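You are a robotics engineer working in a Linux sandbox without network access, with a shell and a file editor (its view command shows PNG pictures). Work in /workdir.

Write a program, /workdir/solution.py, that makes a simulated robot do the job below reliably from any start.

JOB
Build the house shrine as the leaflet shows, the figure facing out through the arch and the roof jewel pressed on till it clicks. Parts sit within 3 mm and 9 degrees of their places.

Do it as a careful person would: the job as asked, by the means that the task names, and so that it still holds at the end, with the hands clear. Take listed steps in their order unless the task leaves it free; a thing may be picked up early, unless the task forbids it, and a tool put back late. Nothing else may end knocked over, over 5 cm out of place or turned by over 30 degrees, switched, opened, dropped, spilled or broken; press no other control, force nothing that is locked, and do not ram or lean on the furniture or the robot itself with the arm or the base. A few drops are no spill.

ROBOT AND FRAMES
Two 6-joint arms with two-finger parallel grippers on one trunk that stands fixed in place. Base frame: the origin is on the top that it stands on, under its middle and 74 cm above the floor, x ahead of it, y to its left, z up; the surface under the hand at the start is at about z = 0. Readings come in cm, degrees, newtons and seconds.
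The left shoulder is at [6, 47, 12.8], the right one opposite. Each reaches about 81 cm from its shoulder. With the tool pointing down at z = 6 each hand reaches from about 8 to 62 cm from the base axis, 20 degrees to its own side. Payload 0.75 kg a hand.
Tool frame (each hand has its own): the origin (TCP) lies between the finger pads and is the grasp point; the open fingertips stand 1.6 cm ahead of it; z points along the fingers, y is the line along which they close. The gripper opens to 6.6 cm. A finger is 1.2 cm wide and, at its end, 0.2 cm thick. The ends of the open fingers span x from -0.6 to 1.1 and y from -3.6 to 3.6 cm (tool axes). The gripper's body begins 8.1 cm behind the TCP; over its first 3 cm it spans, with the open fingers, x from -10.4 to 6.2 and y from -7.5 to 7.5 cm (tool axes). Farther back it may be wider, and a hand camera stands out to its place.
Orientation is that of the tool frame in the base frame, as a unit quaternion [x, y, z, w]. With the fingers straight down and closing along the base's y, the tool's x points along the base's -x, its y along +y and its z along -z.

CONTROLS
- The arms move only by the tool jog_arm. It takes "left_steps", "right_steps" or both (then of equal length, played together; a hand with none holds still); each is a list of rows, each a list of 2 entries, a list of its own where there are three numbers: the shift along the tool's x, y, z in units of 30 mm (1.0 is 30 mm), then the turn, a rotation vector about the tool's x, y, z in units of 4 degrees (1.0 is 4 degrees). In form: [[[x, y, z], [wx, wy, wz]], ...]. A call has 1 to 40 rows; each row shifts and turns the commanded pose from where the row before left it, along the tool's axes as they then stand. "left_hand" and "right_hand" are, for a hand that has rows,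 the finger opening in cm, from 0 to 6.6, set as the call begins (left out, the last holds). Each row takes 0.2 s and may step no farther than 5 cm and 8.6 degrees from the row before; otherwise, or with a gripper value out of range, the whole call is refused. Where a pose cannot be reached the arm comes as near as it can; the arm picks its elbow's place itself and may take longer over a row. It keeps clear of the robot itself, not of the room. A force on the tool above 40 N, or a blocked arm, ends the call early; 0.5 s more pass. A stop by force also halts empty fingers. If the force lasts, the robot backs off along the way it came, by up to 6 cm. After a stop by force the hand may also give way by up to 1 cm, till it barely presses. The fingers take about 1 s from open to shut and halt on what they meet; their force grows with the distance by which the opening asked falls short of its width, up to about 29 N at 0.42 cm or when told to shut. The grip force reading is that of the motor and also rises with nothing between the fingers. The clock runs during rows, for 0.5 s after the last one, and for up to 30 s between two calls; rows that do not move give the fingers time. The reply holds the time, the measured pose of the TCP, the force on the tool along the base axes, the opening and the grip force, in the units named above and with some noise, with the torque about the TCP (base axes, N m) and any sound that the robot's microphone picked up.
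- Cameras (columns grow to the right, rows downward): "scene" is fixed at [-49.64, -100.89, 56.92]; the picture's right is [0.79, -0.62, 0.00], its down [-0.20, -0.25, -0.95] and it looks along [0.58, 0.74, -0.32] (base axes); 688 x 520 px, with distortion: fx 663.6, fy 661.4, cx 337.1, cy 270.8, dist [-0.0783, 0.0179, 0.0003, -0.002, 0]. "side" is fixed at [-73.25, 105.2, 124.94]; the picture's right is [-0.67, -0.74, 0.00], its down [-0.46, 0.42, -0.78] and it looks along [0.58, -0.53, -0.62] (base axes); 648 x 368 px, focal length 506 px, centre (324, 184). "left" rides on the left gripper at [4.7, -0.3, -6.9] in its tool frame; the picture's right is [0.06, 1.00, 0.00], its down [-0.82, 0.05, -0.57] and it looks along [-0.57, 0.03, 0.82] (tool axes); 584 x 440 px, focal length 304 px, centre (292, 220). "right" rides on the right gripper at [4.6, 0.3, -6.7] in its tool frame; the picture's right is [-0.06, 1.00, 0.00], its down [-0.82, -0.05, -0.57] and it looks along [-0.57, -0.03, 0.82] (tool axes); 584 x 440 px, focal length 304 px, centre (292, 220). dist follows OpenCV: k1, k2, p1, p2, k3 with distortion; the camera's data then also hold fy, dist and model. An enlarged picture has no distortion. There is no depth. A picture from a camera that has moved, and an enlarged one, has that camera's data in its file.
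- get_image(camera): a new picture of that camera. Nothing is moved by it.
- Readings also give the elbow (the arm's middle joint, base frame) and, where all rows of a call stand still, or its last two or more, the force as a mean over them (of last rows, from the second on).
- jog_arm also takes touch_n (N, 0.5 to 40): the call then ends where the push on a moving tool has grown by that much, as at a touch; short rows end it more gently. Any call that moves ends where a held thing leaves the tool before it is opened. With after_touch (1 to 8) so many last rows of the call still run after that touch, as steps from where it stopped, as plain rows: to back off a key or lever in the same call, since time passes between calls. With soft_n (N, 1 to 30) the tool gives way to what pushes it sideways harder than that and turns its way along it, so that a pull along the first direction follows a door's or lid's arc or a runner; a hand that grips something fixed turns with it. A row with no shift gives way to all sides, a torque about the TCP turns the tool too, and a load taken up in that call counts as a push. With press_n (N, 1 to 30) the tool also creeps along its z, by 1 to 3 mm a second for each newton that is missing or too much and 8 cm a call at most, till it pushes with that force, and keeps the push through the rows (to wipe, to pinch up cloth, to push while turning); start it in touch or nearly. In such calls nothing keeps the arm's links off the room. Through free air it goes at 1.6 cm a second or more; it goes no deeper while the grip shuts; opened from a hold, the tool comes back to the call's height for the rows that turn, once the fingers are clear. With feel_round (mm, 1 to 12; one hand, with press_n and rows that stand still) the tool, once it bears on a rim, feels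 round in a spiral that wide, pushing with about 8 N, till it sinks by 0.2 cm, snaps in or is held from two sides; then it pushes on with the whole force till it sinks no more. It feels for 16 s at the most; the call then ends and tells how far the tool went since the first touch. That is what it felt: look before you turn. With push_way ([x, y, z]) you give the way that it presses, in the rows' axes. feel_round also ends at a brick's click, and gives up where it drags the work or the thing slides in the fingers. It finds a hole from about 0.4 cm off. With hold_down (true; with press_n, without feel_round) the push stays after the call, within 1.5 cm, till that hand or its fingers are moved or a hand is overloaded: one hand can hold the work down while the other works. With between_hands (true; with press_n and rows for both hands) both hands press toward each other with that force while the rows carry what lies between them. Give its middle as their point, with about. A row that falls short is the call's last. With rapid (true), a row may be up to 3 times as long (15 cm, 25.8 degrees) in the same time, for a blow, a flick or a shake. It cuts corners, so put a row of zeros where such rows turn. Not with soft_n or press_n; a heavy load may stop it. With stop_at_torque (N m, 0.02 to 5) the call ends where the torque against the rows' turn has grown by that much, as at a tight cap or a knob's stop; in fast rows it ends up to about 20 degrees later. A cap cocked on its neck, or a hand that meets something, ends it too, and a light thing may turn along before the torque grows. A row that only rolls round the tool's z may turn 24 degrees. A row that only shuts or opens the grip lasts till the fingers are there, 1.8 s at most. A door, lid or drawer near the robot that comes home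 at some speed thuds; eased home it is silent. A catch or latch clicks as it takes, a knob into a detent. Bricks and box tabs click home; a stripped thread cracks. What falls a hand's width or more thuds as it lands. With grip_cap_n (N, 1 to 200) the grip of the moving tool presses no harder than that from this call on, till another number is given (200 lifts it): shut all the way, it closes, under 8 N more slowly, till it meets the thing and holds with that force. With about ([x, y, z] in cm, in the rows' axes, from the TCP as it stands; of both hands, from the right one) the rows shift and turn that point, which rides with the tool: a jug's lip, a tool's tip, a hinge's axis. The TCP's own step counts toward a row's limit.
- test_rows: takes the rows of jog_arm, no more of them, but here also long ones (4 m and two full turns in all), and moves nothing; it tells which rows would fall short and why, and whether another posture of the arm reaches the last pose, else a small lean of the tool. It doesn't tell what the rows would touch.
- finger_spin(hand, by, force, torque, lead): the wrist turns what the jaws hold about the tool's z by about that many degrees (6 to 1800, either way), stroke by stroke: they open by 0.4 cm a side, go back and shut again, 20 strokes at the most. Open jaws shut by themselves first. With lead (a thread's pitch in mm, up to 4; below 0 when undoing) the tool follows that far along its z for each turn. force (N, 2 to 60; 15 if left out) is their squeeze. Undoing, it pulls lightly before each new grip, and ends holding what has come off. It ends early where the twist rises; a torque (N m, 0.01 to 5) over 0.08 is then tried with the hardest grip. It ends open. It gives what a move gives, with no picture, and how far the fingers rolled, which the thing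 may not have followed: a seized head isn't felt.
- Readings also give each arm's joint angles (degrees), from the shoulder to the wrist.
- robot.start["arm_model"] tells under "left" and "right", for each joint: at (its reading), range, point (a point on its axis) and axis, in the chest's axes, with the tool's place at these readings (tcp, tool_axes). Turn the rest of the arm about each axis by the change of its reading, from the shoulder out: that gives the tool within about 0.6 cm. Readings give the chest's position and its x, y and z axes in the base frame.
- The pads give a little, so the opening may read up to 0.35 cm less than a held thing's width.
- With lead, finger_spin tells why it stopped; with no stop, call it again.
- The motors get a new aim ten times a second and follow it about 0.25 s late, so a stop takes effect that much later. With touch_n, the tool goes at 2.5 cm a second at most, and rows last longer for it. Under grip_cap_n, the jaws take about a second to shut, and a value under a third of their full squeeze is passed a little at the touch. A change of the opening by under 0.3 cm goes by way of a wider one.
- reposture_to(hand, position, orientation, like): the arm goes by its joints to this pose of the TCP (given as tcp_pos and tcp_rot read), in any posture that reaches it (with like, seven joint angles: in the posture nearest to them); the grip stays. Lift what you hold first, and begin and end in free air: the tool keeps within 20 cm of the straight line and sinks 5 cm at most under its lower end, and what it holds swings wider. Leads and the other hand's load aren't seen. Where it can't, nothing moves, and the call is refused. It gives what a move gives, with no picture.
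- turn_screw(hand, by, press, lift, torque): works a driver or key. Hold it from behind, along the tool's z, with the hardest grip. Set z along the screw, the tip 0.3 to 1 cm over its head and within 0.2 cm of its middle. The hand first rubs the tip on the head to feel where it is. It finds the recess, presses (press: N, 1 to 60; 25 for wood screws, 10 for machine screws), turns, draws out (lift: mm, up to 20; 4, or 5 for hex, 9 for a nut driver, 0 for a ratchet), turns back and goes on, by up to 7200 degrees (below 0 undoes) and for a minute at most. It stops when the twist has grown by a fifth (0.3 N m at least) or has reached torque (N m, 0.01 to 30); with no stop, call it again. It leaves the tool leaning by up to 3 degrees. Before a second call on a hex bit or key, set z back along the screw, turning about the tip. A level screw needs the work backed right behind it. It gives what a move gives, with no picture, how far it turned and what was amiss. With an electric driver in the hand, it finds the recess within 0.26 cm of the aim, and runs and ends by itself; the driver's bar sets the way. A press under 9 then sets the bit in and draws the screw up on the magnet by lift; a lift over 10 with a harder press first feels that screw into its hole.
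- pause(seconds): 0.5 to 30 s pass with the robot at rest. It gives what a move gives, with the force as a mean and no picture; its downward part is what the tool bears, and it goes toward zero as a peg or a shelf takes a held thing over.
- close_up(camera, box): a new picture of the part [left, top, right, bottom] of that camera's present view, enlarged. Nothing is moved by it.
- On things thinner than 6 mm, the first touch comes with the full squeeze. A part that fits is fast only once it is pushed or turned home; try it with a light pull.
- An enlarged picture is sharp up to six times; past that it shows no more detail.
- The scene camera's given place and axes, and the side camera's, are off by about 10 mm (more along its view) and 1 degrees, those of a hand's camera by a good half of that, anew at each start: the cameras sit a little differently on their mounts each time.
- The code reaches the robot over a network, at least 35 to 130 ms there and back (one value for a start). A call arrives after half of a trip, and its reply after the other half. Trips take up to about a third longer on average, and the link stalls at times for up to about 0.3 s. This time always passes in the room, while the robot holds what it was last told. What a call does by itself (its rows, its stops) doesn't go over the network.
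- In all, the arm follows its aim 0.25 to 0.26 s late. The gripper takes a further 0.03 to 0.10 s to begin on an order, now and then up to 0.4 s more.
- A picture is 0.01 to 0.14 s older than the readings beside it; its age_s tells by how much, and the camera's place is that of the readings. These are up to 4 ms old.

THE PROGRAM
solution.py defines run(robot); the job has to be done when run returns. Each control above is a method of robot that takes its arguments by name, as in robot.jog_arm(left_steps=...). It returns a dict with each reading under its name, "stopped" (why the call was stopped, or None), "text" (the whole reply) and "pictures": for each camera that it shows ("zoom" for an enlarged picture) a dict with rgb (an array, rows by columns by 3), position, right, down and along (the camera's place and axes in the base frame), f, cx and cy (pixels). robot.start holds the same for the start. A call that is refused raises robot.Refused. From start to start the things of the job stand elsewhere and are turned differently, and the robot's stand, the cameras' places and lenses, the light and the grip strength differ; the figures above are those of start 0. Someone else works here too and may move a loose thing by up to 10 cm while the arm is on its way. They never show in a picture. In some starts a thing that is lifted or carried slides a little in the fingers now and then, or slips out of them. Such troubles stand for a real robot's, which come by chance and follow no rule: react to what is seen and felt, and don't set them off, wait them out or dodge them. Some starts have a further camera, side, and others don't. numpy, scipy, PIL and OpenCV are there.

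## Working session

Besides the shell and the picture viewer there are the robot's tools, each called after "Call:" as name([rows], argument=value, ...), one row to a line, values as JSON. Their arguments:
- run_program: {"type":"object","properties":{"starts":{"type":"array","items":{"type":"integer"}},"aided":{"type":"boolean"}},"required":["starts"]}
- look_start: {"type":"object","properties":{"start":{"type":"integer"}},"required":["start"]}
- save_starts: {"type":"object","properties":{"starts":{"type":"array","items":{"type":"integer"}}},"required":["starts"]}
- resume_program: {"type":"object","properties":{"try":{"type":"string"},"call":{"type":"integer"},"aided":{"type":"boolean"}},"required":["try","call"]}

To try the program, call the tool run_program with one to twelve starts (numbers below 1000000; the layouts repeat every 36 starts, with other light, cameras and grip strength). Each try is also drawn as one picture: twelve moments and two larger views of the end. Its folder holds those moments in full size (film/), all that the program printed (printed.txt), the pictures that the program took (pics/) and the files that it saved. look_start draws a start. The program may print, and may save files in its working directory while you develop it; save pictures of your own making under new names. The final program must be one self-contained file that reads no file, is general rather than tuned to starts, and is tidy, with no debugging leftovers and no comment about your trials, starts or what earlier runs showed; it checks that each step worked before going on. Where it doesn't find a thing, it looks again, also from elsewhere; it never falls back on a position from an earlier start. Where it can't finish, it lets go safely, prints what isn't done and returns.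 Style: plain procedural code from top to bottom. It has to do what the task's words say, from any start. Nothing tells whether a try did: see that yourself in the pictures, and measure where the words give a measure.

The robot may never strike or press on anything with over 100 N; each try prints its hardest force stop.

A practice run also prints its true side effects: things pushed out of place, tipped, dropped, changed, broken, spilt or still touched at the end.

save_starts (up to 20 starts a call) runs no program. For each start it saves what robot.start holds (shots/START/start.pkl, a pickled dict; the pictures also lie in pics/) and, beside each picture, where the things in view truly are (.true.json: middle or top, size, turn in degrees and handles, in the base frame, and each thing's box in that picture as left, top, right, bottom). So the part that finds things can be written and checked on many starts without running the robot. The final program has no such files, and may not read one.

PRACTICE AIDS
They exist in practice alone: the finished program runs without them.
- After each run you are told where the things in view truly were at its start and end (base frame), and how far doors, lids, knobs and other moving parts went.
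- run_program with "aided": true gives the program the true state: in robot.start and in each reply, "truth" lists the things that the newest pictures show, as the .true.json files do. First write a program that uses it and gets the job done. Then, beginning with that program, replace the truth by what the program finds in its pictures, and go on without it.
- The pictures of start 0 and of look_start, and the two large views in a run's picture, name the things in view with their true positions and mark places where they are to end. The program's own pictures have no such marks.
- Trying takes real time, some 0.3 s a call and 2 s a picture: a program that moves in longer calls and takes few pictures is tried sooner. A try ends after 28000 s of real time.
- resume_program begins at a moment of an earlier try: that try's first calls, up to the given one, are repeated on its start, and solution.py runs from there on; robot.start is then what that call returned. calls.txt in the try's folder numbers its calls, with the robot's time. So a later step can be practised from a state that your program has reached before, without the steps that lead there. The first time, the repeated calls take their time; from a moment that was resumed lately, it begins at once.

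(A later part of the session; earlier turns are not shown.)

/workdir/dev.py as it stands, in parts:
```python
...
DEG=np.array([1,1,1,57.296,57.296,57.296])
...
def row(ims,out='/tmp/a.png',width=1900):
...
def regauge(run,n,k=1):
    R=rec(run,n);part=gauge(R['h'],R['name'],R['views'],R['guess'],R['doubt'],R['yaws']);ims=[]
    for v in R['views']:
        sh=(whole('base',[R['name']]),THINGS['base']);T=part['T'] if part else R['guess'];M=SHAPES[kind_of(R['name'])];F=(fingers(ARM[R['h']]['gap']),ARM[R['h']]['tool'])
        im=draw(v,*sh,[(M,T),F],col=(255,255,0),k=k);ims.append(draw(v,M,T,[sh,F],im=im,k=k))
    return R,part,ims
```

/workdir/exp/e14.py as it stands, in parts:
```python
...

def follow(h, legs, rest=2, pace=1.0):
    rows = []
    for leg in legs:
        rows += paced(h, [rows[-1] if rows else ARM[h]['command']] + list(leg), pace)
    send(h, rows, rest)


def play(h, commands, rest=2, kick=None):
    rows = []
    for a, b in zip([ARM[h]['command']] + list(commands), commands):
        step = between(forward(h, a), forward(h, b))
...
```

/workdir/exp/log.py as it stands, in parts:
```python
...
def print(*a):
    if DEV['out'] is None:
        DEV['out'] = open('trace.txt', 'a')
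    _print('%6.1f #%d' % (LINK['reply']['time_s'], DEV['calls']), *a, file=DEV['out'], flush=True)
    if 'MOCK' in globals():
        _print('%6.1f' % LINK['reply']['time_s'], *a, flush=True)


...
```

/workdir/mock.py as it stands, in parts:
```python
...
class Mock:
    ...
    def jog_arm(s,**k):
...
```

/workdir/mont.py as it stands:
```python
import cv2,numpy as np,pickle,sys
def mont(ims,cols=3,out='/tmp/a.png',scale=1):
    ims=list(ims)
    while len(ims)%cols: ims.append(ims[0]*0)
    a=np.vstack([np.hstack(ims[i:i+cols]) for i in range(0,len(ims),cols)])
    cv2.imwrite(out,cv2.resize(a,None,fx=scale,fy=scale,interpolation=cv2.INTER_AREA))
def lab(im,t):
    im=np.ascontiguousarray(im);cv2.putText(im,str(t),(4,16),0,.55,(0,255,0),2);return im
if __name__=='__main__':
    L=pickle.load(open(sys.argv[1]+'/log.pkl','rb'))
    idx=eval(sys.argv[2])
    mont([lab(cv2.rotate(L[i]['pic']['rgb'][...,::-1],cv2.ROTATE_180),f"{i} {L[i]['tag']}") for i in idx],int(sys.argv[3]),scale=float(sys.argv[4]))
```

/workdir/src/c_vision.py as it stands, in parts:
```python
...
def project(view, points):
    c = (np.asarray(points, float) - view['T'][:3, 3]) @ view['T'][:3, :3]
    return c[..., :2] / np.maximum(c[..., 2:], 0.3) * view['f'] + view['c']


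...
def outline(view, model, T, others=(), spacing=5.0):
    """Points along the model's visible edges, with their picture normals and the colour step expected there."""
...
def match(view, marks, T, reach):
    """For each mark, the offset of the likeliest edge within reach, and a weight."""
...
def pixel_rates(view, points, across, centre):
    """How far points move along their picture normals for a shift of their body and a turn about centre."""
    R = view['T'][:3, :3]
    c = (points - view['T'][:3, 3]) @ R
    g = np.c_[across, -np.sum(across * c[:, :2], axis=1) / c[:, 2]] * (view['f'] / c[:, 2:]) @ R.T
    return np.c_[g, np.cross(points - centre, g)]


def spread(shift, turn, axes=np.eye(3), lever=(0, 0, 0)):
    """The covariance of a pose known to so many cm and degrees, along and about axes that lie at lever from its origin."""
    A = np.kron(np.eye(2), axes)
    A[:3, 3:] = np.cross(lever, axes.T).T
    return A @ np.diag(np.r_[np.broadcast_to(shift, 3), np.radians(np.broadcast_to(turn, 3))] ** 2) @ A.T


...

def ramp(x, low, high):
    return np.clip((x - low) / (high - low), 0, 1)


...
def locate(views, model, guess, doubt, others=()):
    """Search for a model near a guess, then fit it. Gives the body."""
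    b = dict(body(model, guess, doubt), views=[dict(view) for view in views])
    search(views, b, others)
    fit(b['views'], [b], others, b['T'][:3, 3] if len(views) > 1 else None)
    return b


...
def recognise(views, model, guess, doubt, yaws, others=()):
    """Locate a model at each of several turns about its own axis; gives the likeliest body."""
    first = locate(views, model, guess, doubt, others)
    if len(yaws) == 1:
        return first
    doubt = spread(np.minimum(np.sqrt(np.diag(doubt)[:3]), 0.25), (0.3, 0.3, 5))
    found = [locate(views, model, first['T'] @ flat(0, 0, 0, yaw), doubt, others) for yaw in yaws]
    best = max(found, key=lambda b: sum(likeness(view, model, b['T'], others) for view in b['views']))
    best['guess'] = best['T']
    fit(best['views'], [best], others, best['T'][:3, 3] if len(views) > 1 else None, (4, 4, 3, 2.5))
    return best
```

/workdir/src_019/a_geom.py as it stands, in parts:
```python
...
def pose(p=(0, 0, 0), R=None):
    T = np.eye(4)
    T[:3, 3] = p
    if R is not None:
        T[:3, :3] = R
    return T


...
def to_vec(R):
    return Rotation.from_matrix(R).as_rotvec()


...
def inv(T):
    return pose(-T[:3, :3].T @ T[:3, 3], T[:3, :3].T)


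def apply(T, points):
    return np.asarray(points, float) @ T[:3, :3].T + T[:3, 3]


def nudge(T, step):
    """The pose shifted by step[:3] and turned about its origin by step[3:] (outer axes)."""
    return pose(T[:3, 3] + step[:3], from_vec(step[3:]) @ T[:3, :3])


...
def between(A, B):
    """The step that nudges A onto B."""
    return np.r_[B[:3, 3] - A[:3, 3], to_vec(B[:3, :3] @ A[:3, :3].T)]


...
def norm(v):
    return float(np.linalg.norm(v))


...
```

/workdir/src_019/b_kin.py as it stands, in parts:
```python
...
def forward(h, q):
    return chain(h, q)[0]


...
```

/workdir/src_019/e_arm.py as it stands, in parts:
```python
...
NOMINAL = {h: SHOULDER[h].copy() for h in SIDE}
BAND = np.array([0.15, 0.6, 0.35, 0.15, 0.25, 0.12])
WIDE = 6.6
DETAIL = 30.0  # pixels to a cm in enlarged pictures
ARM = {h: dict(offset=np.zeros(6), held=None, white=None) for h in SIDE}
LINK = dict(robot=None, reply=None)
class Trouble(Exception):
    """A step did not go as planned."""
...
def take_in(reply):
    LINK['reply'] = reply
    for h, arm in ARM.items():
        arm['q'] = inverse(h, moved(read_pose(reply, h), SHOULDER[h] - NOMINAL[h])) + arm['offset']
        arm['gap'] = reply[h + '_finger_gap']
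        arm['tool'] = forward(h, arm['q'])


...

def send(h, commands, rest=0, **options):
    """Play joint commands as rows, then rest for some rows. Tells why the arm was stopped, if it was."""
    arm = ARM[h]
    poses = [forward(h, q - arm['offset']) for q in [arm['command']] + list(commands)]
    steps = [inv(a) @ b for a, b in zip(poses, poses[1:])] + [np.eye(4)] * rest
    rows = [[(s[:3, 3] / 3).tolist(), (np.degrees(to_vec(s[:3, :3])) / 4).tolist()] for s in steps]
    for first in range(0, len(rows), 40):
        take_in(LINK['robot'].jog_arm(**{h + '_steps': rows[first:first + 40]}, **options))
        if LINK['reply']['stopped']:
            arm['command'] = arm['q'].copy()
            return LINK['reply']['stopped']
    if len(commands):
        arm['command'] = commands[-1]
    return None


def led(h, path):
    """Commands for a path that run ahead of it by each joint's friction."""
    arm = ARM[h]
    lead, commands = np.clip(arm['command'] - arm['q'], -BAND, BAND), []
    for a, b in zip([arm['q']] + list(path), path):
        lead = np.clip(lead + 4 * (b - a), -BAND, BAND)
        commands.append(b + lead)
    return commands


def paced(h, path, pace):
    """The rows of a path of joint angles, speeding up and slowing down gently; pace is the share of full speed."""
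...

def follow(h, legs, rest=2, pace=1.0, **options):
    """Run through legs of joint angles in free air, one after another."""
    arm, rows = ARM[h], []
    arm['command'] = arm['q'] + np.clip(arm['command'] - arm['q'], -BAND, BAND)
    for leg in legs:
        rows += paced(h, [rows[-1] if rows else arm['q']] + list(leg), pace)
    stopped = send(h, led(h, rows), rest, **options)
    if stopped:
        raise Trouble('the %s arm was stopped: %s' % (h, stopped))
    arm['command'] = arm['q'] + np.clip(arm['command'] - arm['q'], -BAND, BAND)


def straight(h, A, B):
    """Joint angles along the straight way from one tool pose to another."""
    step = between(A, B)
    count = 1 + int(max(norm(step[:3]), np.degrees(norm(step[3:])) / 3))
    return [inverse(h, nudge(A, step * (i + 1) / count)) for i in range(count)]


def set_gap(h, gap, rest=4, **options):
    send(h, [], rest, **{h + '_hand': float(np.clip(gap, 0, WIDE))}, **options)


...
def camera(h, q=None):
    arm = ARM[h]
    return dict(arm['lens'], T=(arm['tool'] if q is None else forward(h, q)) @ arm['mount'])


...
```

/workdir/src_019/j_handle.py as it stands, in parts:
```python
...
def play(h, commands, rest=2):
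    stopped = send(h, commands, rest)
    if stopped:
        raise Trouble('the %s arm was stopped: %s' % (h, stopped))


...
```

View /tmp/a.png

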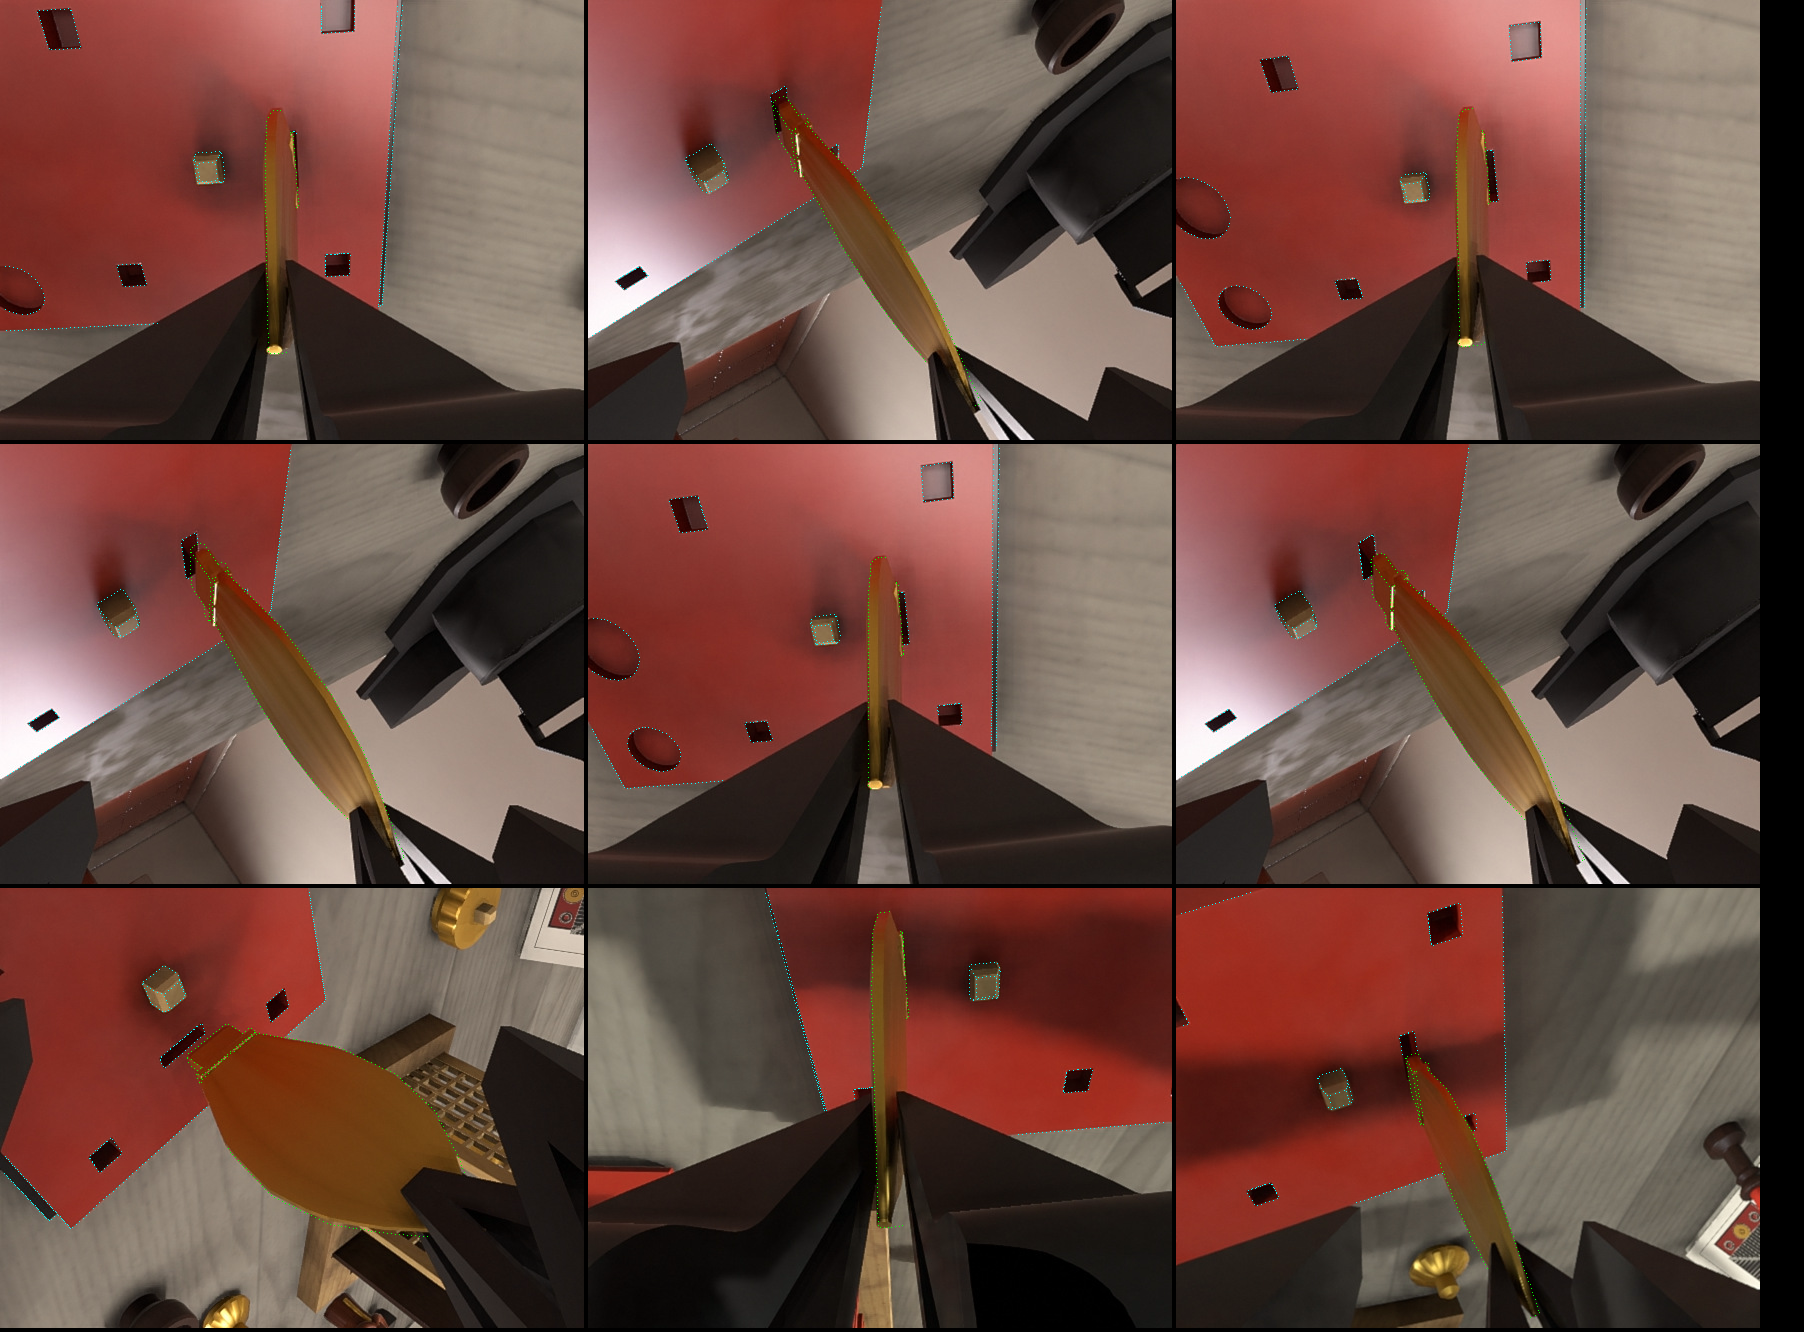

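```bash
cd /workdir; sed -n '/===== plain/,$p' runs/019_start16/trace.txt | cut -c1-200 | head -48; grep -h '!!' runs/019*/trace.txt | cut -c1-400 | head
```

```text
1133.6 #484 ===== plain
1141.3 #488   sight 60 plain right False share 0.48 suits 0.67 [ 0.04  0.07 -0.07 -0.15 -0.07 -0.05]
1156.7 #494 rack peak 0.40 [ 40. -30.] 1156.7 3
1166.6 #498   examined rack [ 39.65 -30.2   -0.06] -3.4 2 share 0.78 suits 0.63
1178.7 #501   sight 61 plain right False share 0.48 suits 0.67 [ 0.18 -0.07 -0.09 -0.13  0.03 -0.1 ]
1188.5 #505 rack peak 0.39 [ 40. -30.] 1188.5 2
1201.1 #509   examined rack [ 39.68 -30.34   0.03] -3.5 2 share 0.77 suits 0.64
1211.3 #512   sight 62 plain right True share 0.53 suits 0.69 [ 0.07 -0.04 -0.07 -0.2   0.    0.03]
1215.4 #514   settle 2 [-0.02  0.03  0.05 -0.58  1.01 -0.1 ] bias [-0.13  0.43  1.01 -0.18 -1.48  0.65] q [ 23.  -5. 114.  -7.  60.  29.]
1218.0 #515   lower 1.60 -> 0.00: 0.12 [-0.04  0.04 -0.71  1.   -0.18] [1.0, 0.1, 1.6]
1219.9 #516   grasped plain right gap 0.38 33.1 tilt 13
1235.2 #523   gauge 63 plain +++ share 0.69 suits 0.49 moved [-0.51 -0.13 -0.04 -0.39  0.78  0.43] off [ 0.5   0.15 14.23  1.08 -0.05  0.82] sd [0.34 0.37 0.36]
1248.8 #528   settle 5 [-0.02  0.03  0.03  0.32  0.03 -0.08] bias [-0.46 -0.42 -0.11  0.25 -0.01 -0.27] q [ 67.   1.  82. -10.  89.  49.]
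1248.8 #530   gauge 64 plain ++ share 0.67 suits 0.46 moved [ 0.23  0.18 -0.42  0.11 -2.05  0.95] off [-0.24 -0.06 11.94  0.8   1.93  1.39] sd [0.66 0.67 0.47]
1266.9 #538   settle 8 [-0.01  0.04 -0.08 -0.23  0.09  0.06] bias [-0.41 -0.39  0.58  0.26 -0.82 -0.  ] q [65.  2. 80. -8. 90. 49.]
1266.9 #540   gauge 65 plain ++ share 0.68 suits 0.48 moved [ 0.21  0.08 -0.41  0.19 -0.3  -0.47] off [-0.23  0.02 12.09 -0.28  0.5  -0.64] sd [0.62 0.7  0.48]
1275.6 #543   settle 3 [ 0.   -0.03  0.18 -0.3   0.06 -0.06] bias [-0.32 -0.38  0.68  0.23 -0.87  0.16] q [65.  2. 80. -8. 91. 49.]
1275.6 #545   gauge 66 plain ++ share 0.72 suits 0.48 moved [ 0.06  0.1  -0.33  0.55 -0.26  0.04] off [-0.09 -0.11 11.91 -0.73  0.56 -0.02] sd [0.61 0.67 0.62]
1282.4 #546   lower 12.40 -> 10.90: 10.72 [ 0.    0.04 -0.32  0.05 -0.21] [1.1, 2.3, 1.8]
1285.9 #548   lower 8.80 -> 8.70: 8.68 [ 0.09  0.22  0.35  0.18 -0.13] [1.9, 2.4, 1.4]
1289.4 #550   lower 6.60 -> 6.50: 6.42 [ 0.18  0.2   0.29 -0.29 -0.05] [-0.9, 0.7, 0.4]
1292.9 #552   lower 4.40 -> 4.30: 4.25 [0.01 0.24 0.2  0.17 0.2 ] [-0.4, 0.2, 1.5]
1296.7 #554   lower 2.20 -> 2.10: 1.97 [ 0.1   0.16  0.11  0.05 -0.06] [0.9, 0.3, 1.0]
1300.2 #556   lower 0.00 -> -0.10: -0.18 [ 0.09  0.12 -0.16  0.11  0.05] [0.6, 0.6, 1.1]
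1300.2 #558   gauge 67 plain ++ share 0.40 suits 0.31 moved [-0.05  0.02 -0.05  0.09  0.08 -0.27] off [ 0.17  0.06 -0.23 -0.23  0.1  -0.31] sd [1.52 3.84 0.4 ]
1314.6 #563   gauge 68 plain +++ share 0.47 suits 0.34 moved [-0.13  0.5   0.34  2.83 -0.49  1.32] off [ 0.05 -0.56  0.13 -2.68  1.45  2.24] sd [0.86 0.55 0.24]
1330.1 #567   settle 3 [-0.02 -0.    0.11  0.19 -0.01 -0.07] bias [-0.37 -0.38  0.69  0.22 -0.47 -0.  ] q [66.  5. 76. -9. 96. 50.]
1336.3 #571   gauge 69 plain +++ share 0.77 suits 0.51 moved [ 0.17 -0.68  0.14 -2.29  0.43 -2.29] off [ 0.03  0.75 12.43  2.25 -1.13 -2.6 ] sd [0.32 0.29 0.26]
1352.0 #576   settle 5 [-0.02  0.01 -0.07  0.68 -0.02 -0.04] bias [-0.35 -0.42 -0.34  0.21  0.39 -0.06] q [66.  4. 77. -8. 93. 48.]
1352.0 #578   gauge 70 plain ++ share 0.80 suits 0.69 moved [ 0.09 -0.03 -0.08 -0.45 -0.34 -0.22] off [-0.1   0.11 12.4   1.17 -0.01 -0.5 ] sd [0.56 0.39 0.57]
1371.0 #586   settle 8 [ 0.03 -0.02 -0.    0.44 -0.26  0.06] bias [-0.35 -0.46 -0.25  0.33  0.33  0.14] q [65.  3. 78. -7. 93. 48.]
1371.0 #588   gauge 71 plain ++ share 0.81 suits 0.71 moved [ 0.07 -0.06 -0.07 -0.7  -0.81  0.11] off [-0.03  0.07 12.33  1.25  0.2  -0.1 ] sd [0.53 0.37 0.52]
1378.0 #589   lower 12.40 -> 10.90: 11.18 [ 0.07  0.02 -0.01 -0.34  0.25] [0.9, 3.4, 5.1]
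1379.5 #590   lower 10.90 -> 10.62: 11.00 [ 0.04 -0.03 -0.14 -0.24  0.23] [1.5, 3.7, 4.8]
1383.0 #592   lower 8.80 -> 8.70: 8.44 [0.06 0.08 0.4  0.11 0.15] [1.2, 3.0, 0.4]
1386.6 #594   lower 6.60 -> 6.50: 6.35 [ 0.03  0.09  0.21 -0.05 -0.1 ] [1.3, 3.2, 1.4]
1390.1 #596   lower 4.40 -> 4.30: 4.28 [-0.09  0.06  0.04  0.16  0.01] [-0.3, 0.4, 0.7]
1393.8 #598   lower 2.20 -> 2.10: 2.05 [ 0.01  0.07  0.07  0.04 -0.23] [0.2, 0.5, 1.7]
1397.4 #600   lower 0.00 -> -0.10: 0.26 [-0.3  -0.15 -0.49  0.52 -0.13] [1.9, 1.2, 12.1]
1399.1 #601   lower -0.10 -> -0.40: 0.24 [-0.41 -0.27 -0.76  0.72 -0.16] [2.3, 1.2, 13.0]
1399.1 #603   gauge 72 plain ++ share 0.28 suits 0.23 moved [ 0.02 -0.09  0.17 -0.29  0.13  0.98] off [-0.47 -0.04  0.4  -0.28  0.7   1.14] sd [1.69 0.72 0.56]
1415.8 #608   gauge 73 plain +++ share 0.30 suits 0.20 moved [ 0.84 -0.17 -0.3  -0.03 -0.83  0.1 ] off [-1.23  0.27 -0.07 -0.25  1.7   0.27] sd [0.49 0.52 0.48]
1433.3 #613   gauge 74 plain +++ share 0.31 suits 0.21 moved [-0.03 -0.03 -0.53  3.31  0.02 -7.32] off [-0.45 -0.03 -0.39 -3.53  1.84 -7.32] sd [0.79 2.77 0.47]
1433.3 #613 Traceback (most recent call last):
  File "solution.py", line 1950, in whole_job
    seat_part(name)
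    ~~~~~~~~~^^^^^^
  File "solution.py", line 1770, in seat_part
```

```bash
cd /workdir; cat > t.py <<'EOF'
from dev import *
ims=[]
for run,n in (('019_start16',63),('019_start16',64),('019_start16',65),('019_start16',66)):
    R,part,im=regauge(run,n)
    I=inv(ARM[R['h']]['tool'])@part['T']
    print(run,n,'share %.2f suits %.2f'%(part['share'],part['suits']),between(R['guess'],part['T'])*DEG,part['error'][:3]*10,'in hand',apply(I,(0,0,11.8)),I[:3,3])
    ims+=im
row(ims,width=1800)
EOF
python t.py
```

```text
019_start16 63 share 0.66 suits 0.44 [-0.51 -0.09 -0.02 -0.47  0.72  0.46] [0.34 0.41 0.42] in hand [0.41 0.04 0.04] [ 3.03  0.   11.55]
019_start16 64 share 0.53 suits 0.41 [-0.08 -0.15 -0.53 -1.17 -0.68  0.49] [0.75 0.79 0.46] in hand [0.71 0.15 0.55] [ 3.28 -0.14 12.06]
019_start16 65 share 0.72 suits 0.44 [ 0.12 -0.09 -0.15 -0.13 -0.06 -0.96] [0.59 0.58 0.43] in hand [0.59 0.11 0.61] [ 2.81 -0.05 12.2 ]
019_start16 66 share 0.74 suits 0.44 [-0.04  0.01 -0.44  0.06  0.29 -0.06] [0.69 0.72 0.58] in hand [0.64 0.17 1.32] [ 2.84  0.1  12.91]
```

View /tmp/a.png

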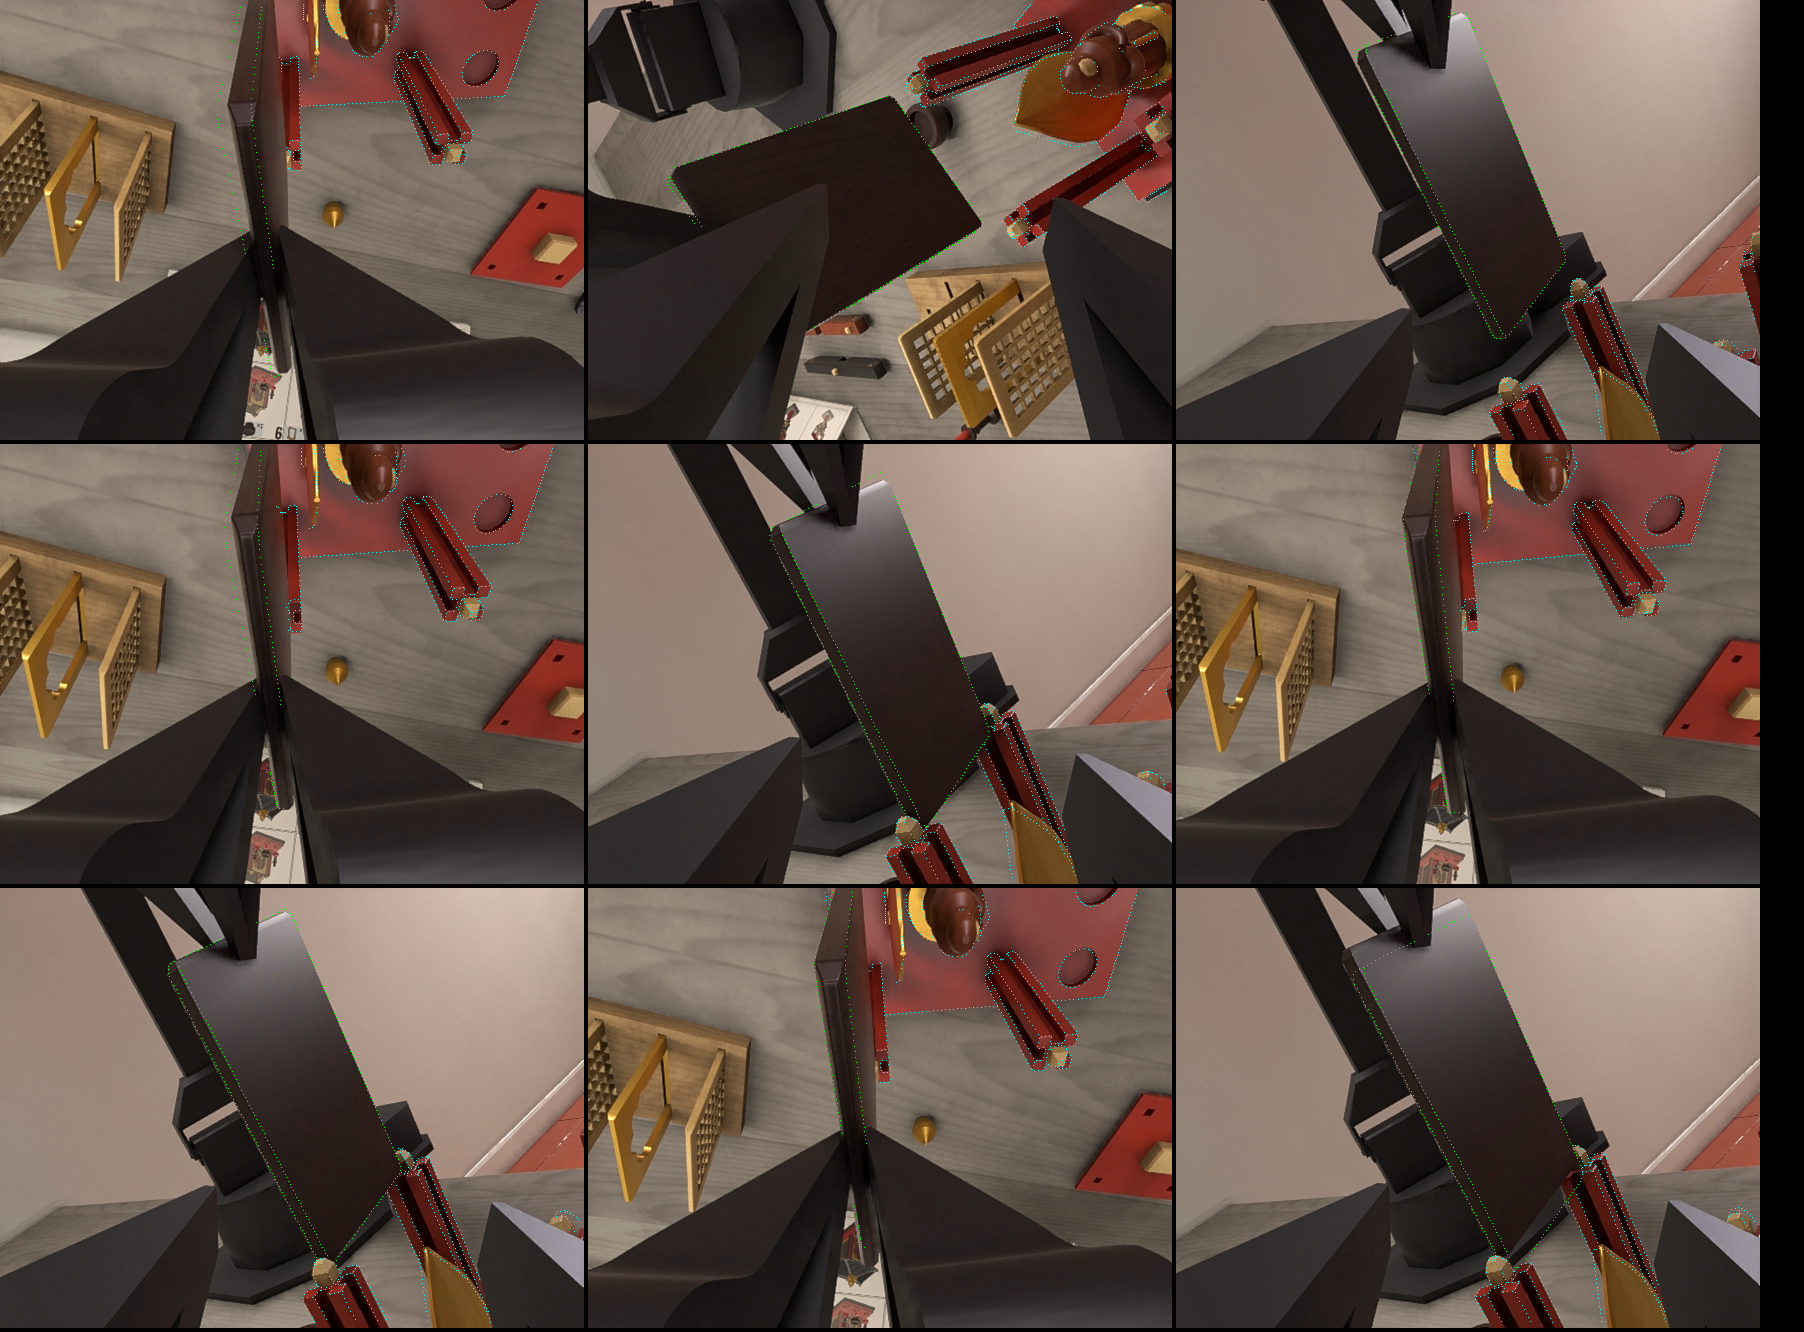

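```bash
cd /workdir
python - <<'EOF'
s=open('src/c_vision.py').read()
old=s[s.index("def spread("):s.index("def ramp(")]
new='''def levered(lever, axes=np.eye(3)):
    """The step of a pose for a shift along and a turn about axes that lie at lever from its origin."""
    A = np.kron(np.eye(2), axes)
    A[:3, 3:] = np.cross(lever, axes.T).T
    return A


def spread(shift, turn, axes=np.eye(3), lever=(0, 0, 0)):
    """The covariance of a pose known to so many cm and degrees."""
    A = levered(lever, axes)
    return A @ np.diag(np.r_[np.broadcast_to(shift, 3), np.radians(np.broadcast_to(turn, 3))] ** 2) @ A.T


def body(model, T, doubt):
    """A model to be fitted, with the guess at its pose and that guess's covariance."""
    return dict(model=model, T=T, guess=T, doubt=doubt, held=False, share=0.0)


def placed(b, view):
    """A body's pose when the picture was taken: a held one has drifted with its hand since."""
    return view['drift'] @ b['T'] if b['held'] else b['T']


def move_view(view, M):
    view['T'], view['hand'] = M @ view['T'], [(model, M @ T) for model, T in view['hand']]


def loose_cameras(views, point):
    """Bodies by which several views may give a little about a point."""
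    return [body(None, pose(point), spread(0.15, 0.35)) for _ in views if len(views) > 1]


def fit(views, bodies, others=(), cameras=(), reaches=(6, 4, 3, 2.5)):
    """Refine the bodies' poses, and those of the cameras if given, on the edges of the views. A held body comes first, and
    rides with the last camera. Each body is told the share of its edges that was found. Gives the covariance of all poses."""
    everything = bodies + list(cameras)
    links = np.eye(6 * len(everything))
    if bodies[0]['held']:
        links[:6, -6:] = -levered((cameras[-1]['T'] - bodies[0]['T'])[:3, 3])
    prior = links.T @ block_diag(*[np.linalg.inv(b['doubt']) for b in everything]) @ links
    for reach in reaches:
        found = []
        for (i, b), (j, view) in product(enumerate(bodies), enumerate(views)):
            rest = [(c['model'], c['T']) for c in bodies if c is not b]
            marks = outline(view, b['model'], placed(b, view), rest + list(others) + view['hand'])
            if len(marks['t']) > 5 and (i == 0 or view['anchored']):
                found.append((i, j, marks) + match(view, marks, placed(b, view), reach))
        for _ in range(4):
            H, g = prior.copy(), prior @ np.concatenate([between(b['T'], b['guess']) for b in everything])
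            tally = np.zeros((len(bodies), len(views), 2))
            for i, j, marks, target, weight in found:
                T = placed(bodies[i], views[j])
                points = apply(T, marks['points'])
                miss = np.sum((target - project(views[j], points)) * marks['across'], axis=1)
                J = np.zeros((len(miss), len(everything), 6))
                J[:, i] = pixel_rates(views[j], points, marks['across'], T[:3, 3])
                J[:, i, 3:] -= np.outer(marks['round'] * (J[:, i, 3:] @ T[:3, 2]), T[:3, 2])
                if cameras:
                    J[:, len(bodies) + j] = -pixel_rates(views[j], points, marks['across'], cameras[j]['T'][:3, 3])
                J, w = J.reshape(len(miss), -1), weight / (1 + (miss / (0.3 * reach)) ** 2) ** 2 / (1.0 + 0.02 * len(miss))
                H, g = H + J.T @ (J * w[:, None]), g + J.T @ (w * miss)
                tally[i, j] = np.sum(weight * (np.abs(miss) < 1.5)), len(miss)
            for n, (b, step) in enumerate(zip(everything, np.linalg.solve(H, g).reshape(-1, 6))):
                b['T'], before = nudge(b['T'], step), b['T']
                if n >= len(bodies):
                    move_view(views[n - len(bodies)], b['T'] @ inv(before))
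    for b, counts in zip(bodies, tally):
        b['share'], b['counts'] = counts[:, 0].sum() / max(counts[:, 1].sum(), 10), counts
    return np.linalg.inv(H)


'''
s=s.replace(old,new)
s=s.replace("fit(b['views'], [b], others, b['T'][:3, 3] if len(views) > 1 else None)","fit(b['views'], [b], others, loose_cameras(views, b['T'][:3, 3]))")
s=s.replace("fit(best['views'], [best], others, best['T'][:3, 3] if len(views) > 1 else None, (4, 4, 3, 2.5))","fit(best['views'], [best], others, loose_cameras(views, best['T'][:3, 3]), (4, 4, 3, 2.5))")
open('src/c_vision.py','w').write(s)

s=open('src/e_arm.py').read()
s=s.replace("BAND = np.array([0.15, 0.6, 0.35, 0.15, 0.25, 0.12])","BAND = np.array([0.15, 0.7, 0.3, 0.12, 0.2, 0.12])  # degrees by which friction makes each joint lag")
s=s.replace("dict(offset=np.zeros(6), held=None, white=None)","dict(offset=np.zeros(6), skew=np.eye(4), held=None, white=None)")
old=s[s.index("def send("):s.index("def led(")]
new='''def play(h, commands, rest=2, **options):
    """Play joint commands as rows, then rest for some rows."""
    arm, path = ARM[h], [ARM[h]['command']]
    for q in commands:
        step = between(forward(h, path[-1]), forward(h, q))
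        path += list(np.linspace(path[-1], q, 2 + int(max(norm(step[:3]) / 4.6, np.degrees(norm(step[3:])) / 7.9)))[1:])
    poses = [forward(h, q - arm['offset']) for q in path]
    steps = [inv(a) @ b for a, b in zip(poses, poses[1:])] + [np.eye(4)] * rest
    rows = [[(s[:3, 3] / 3).tolist(), (np.degrees(to_vec(s[:3, :3])) / 4).tolist()] for s in steps]
    for first in range(0, len(rows), 40):
        take_in(LINK['robot'].jog_arm(**{h + '_steps': rows[first:first + 40]}, **options))
        arm['command'] = arm['q'].copy() if LINK['reply']['stopped'] else path[min(first + 40, len(path) - 1)]
        if LINK['reply']['stopped']:
            raise Trouble('the %s arm was stopped: %s' % (h, LINK['reply']['stopped']))


'''
s=s.replace(old,new)
old=s[s.index("def follow("):s.index("def straight(")]
new='''def follow(h, legs, rest=2, pace=1.0):
    """Run through legs of joint angles in free air, one after another. Where the arm comes to rest corrects the account of its command."""
    arm, rows = ARM[h], []
    for leg in legs:
        rows += paced(h, [rows[-1] if rows else arm['q']] + list(leg), pace)
    play(h, led(h, rows) + rows[-1:] * 2, max(rest - 1, 0))
    arm['command'] = arm['command'] + 0.35 * (arm['q'] - arm['command'])


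'''
s=s.replace(old,new)
s=s.replace('''def set_gap(h, gap, rest=4, **options):
    send(h, [], rest, **{h + '_hand': float(np.clip(gap, 0, WIDE))}, **options)''','''def set_gap(h, gap, rest=4):
    play(h, [], rest, **{h + '_hand': float(gap)})''')
open('src/e_arm.py','w').write(s)
EOF
grep -n "send(" src/*.py; grep -n "def scenery\|scenery(" src/*.py
```

```text
src/j_handle.py:19:    stopped = send(h, commands, rest)
src/j_handle.py:146:    send(h, [arm['q'] + np.clip(arm['command'] - arm['q'], -BAND, BAND)], 1)
```

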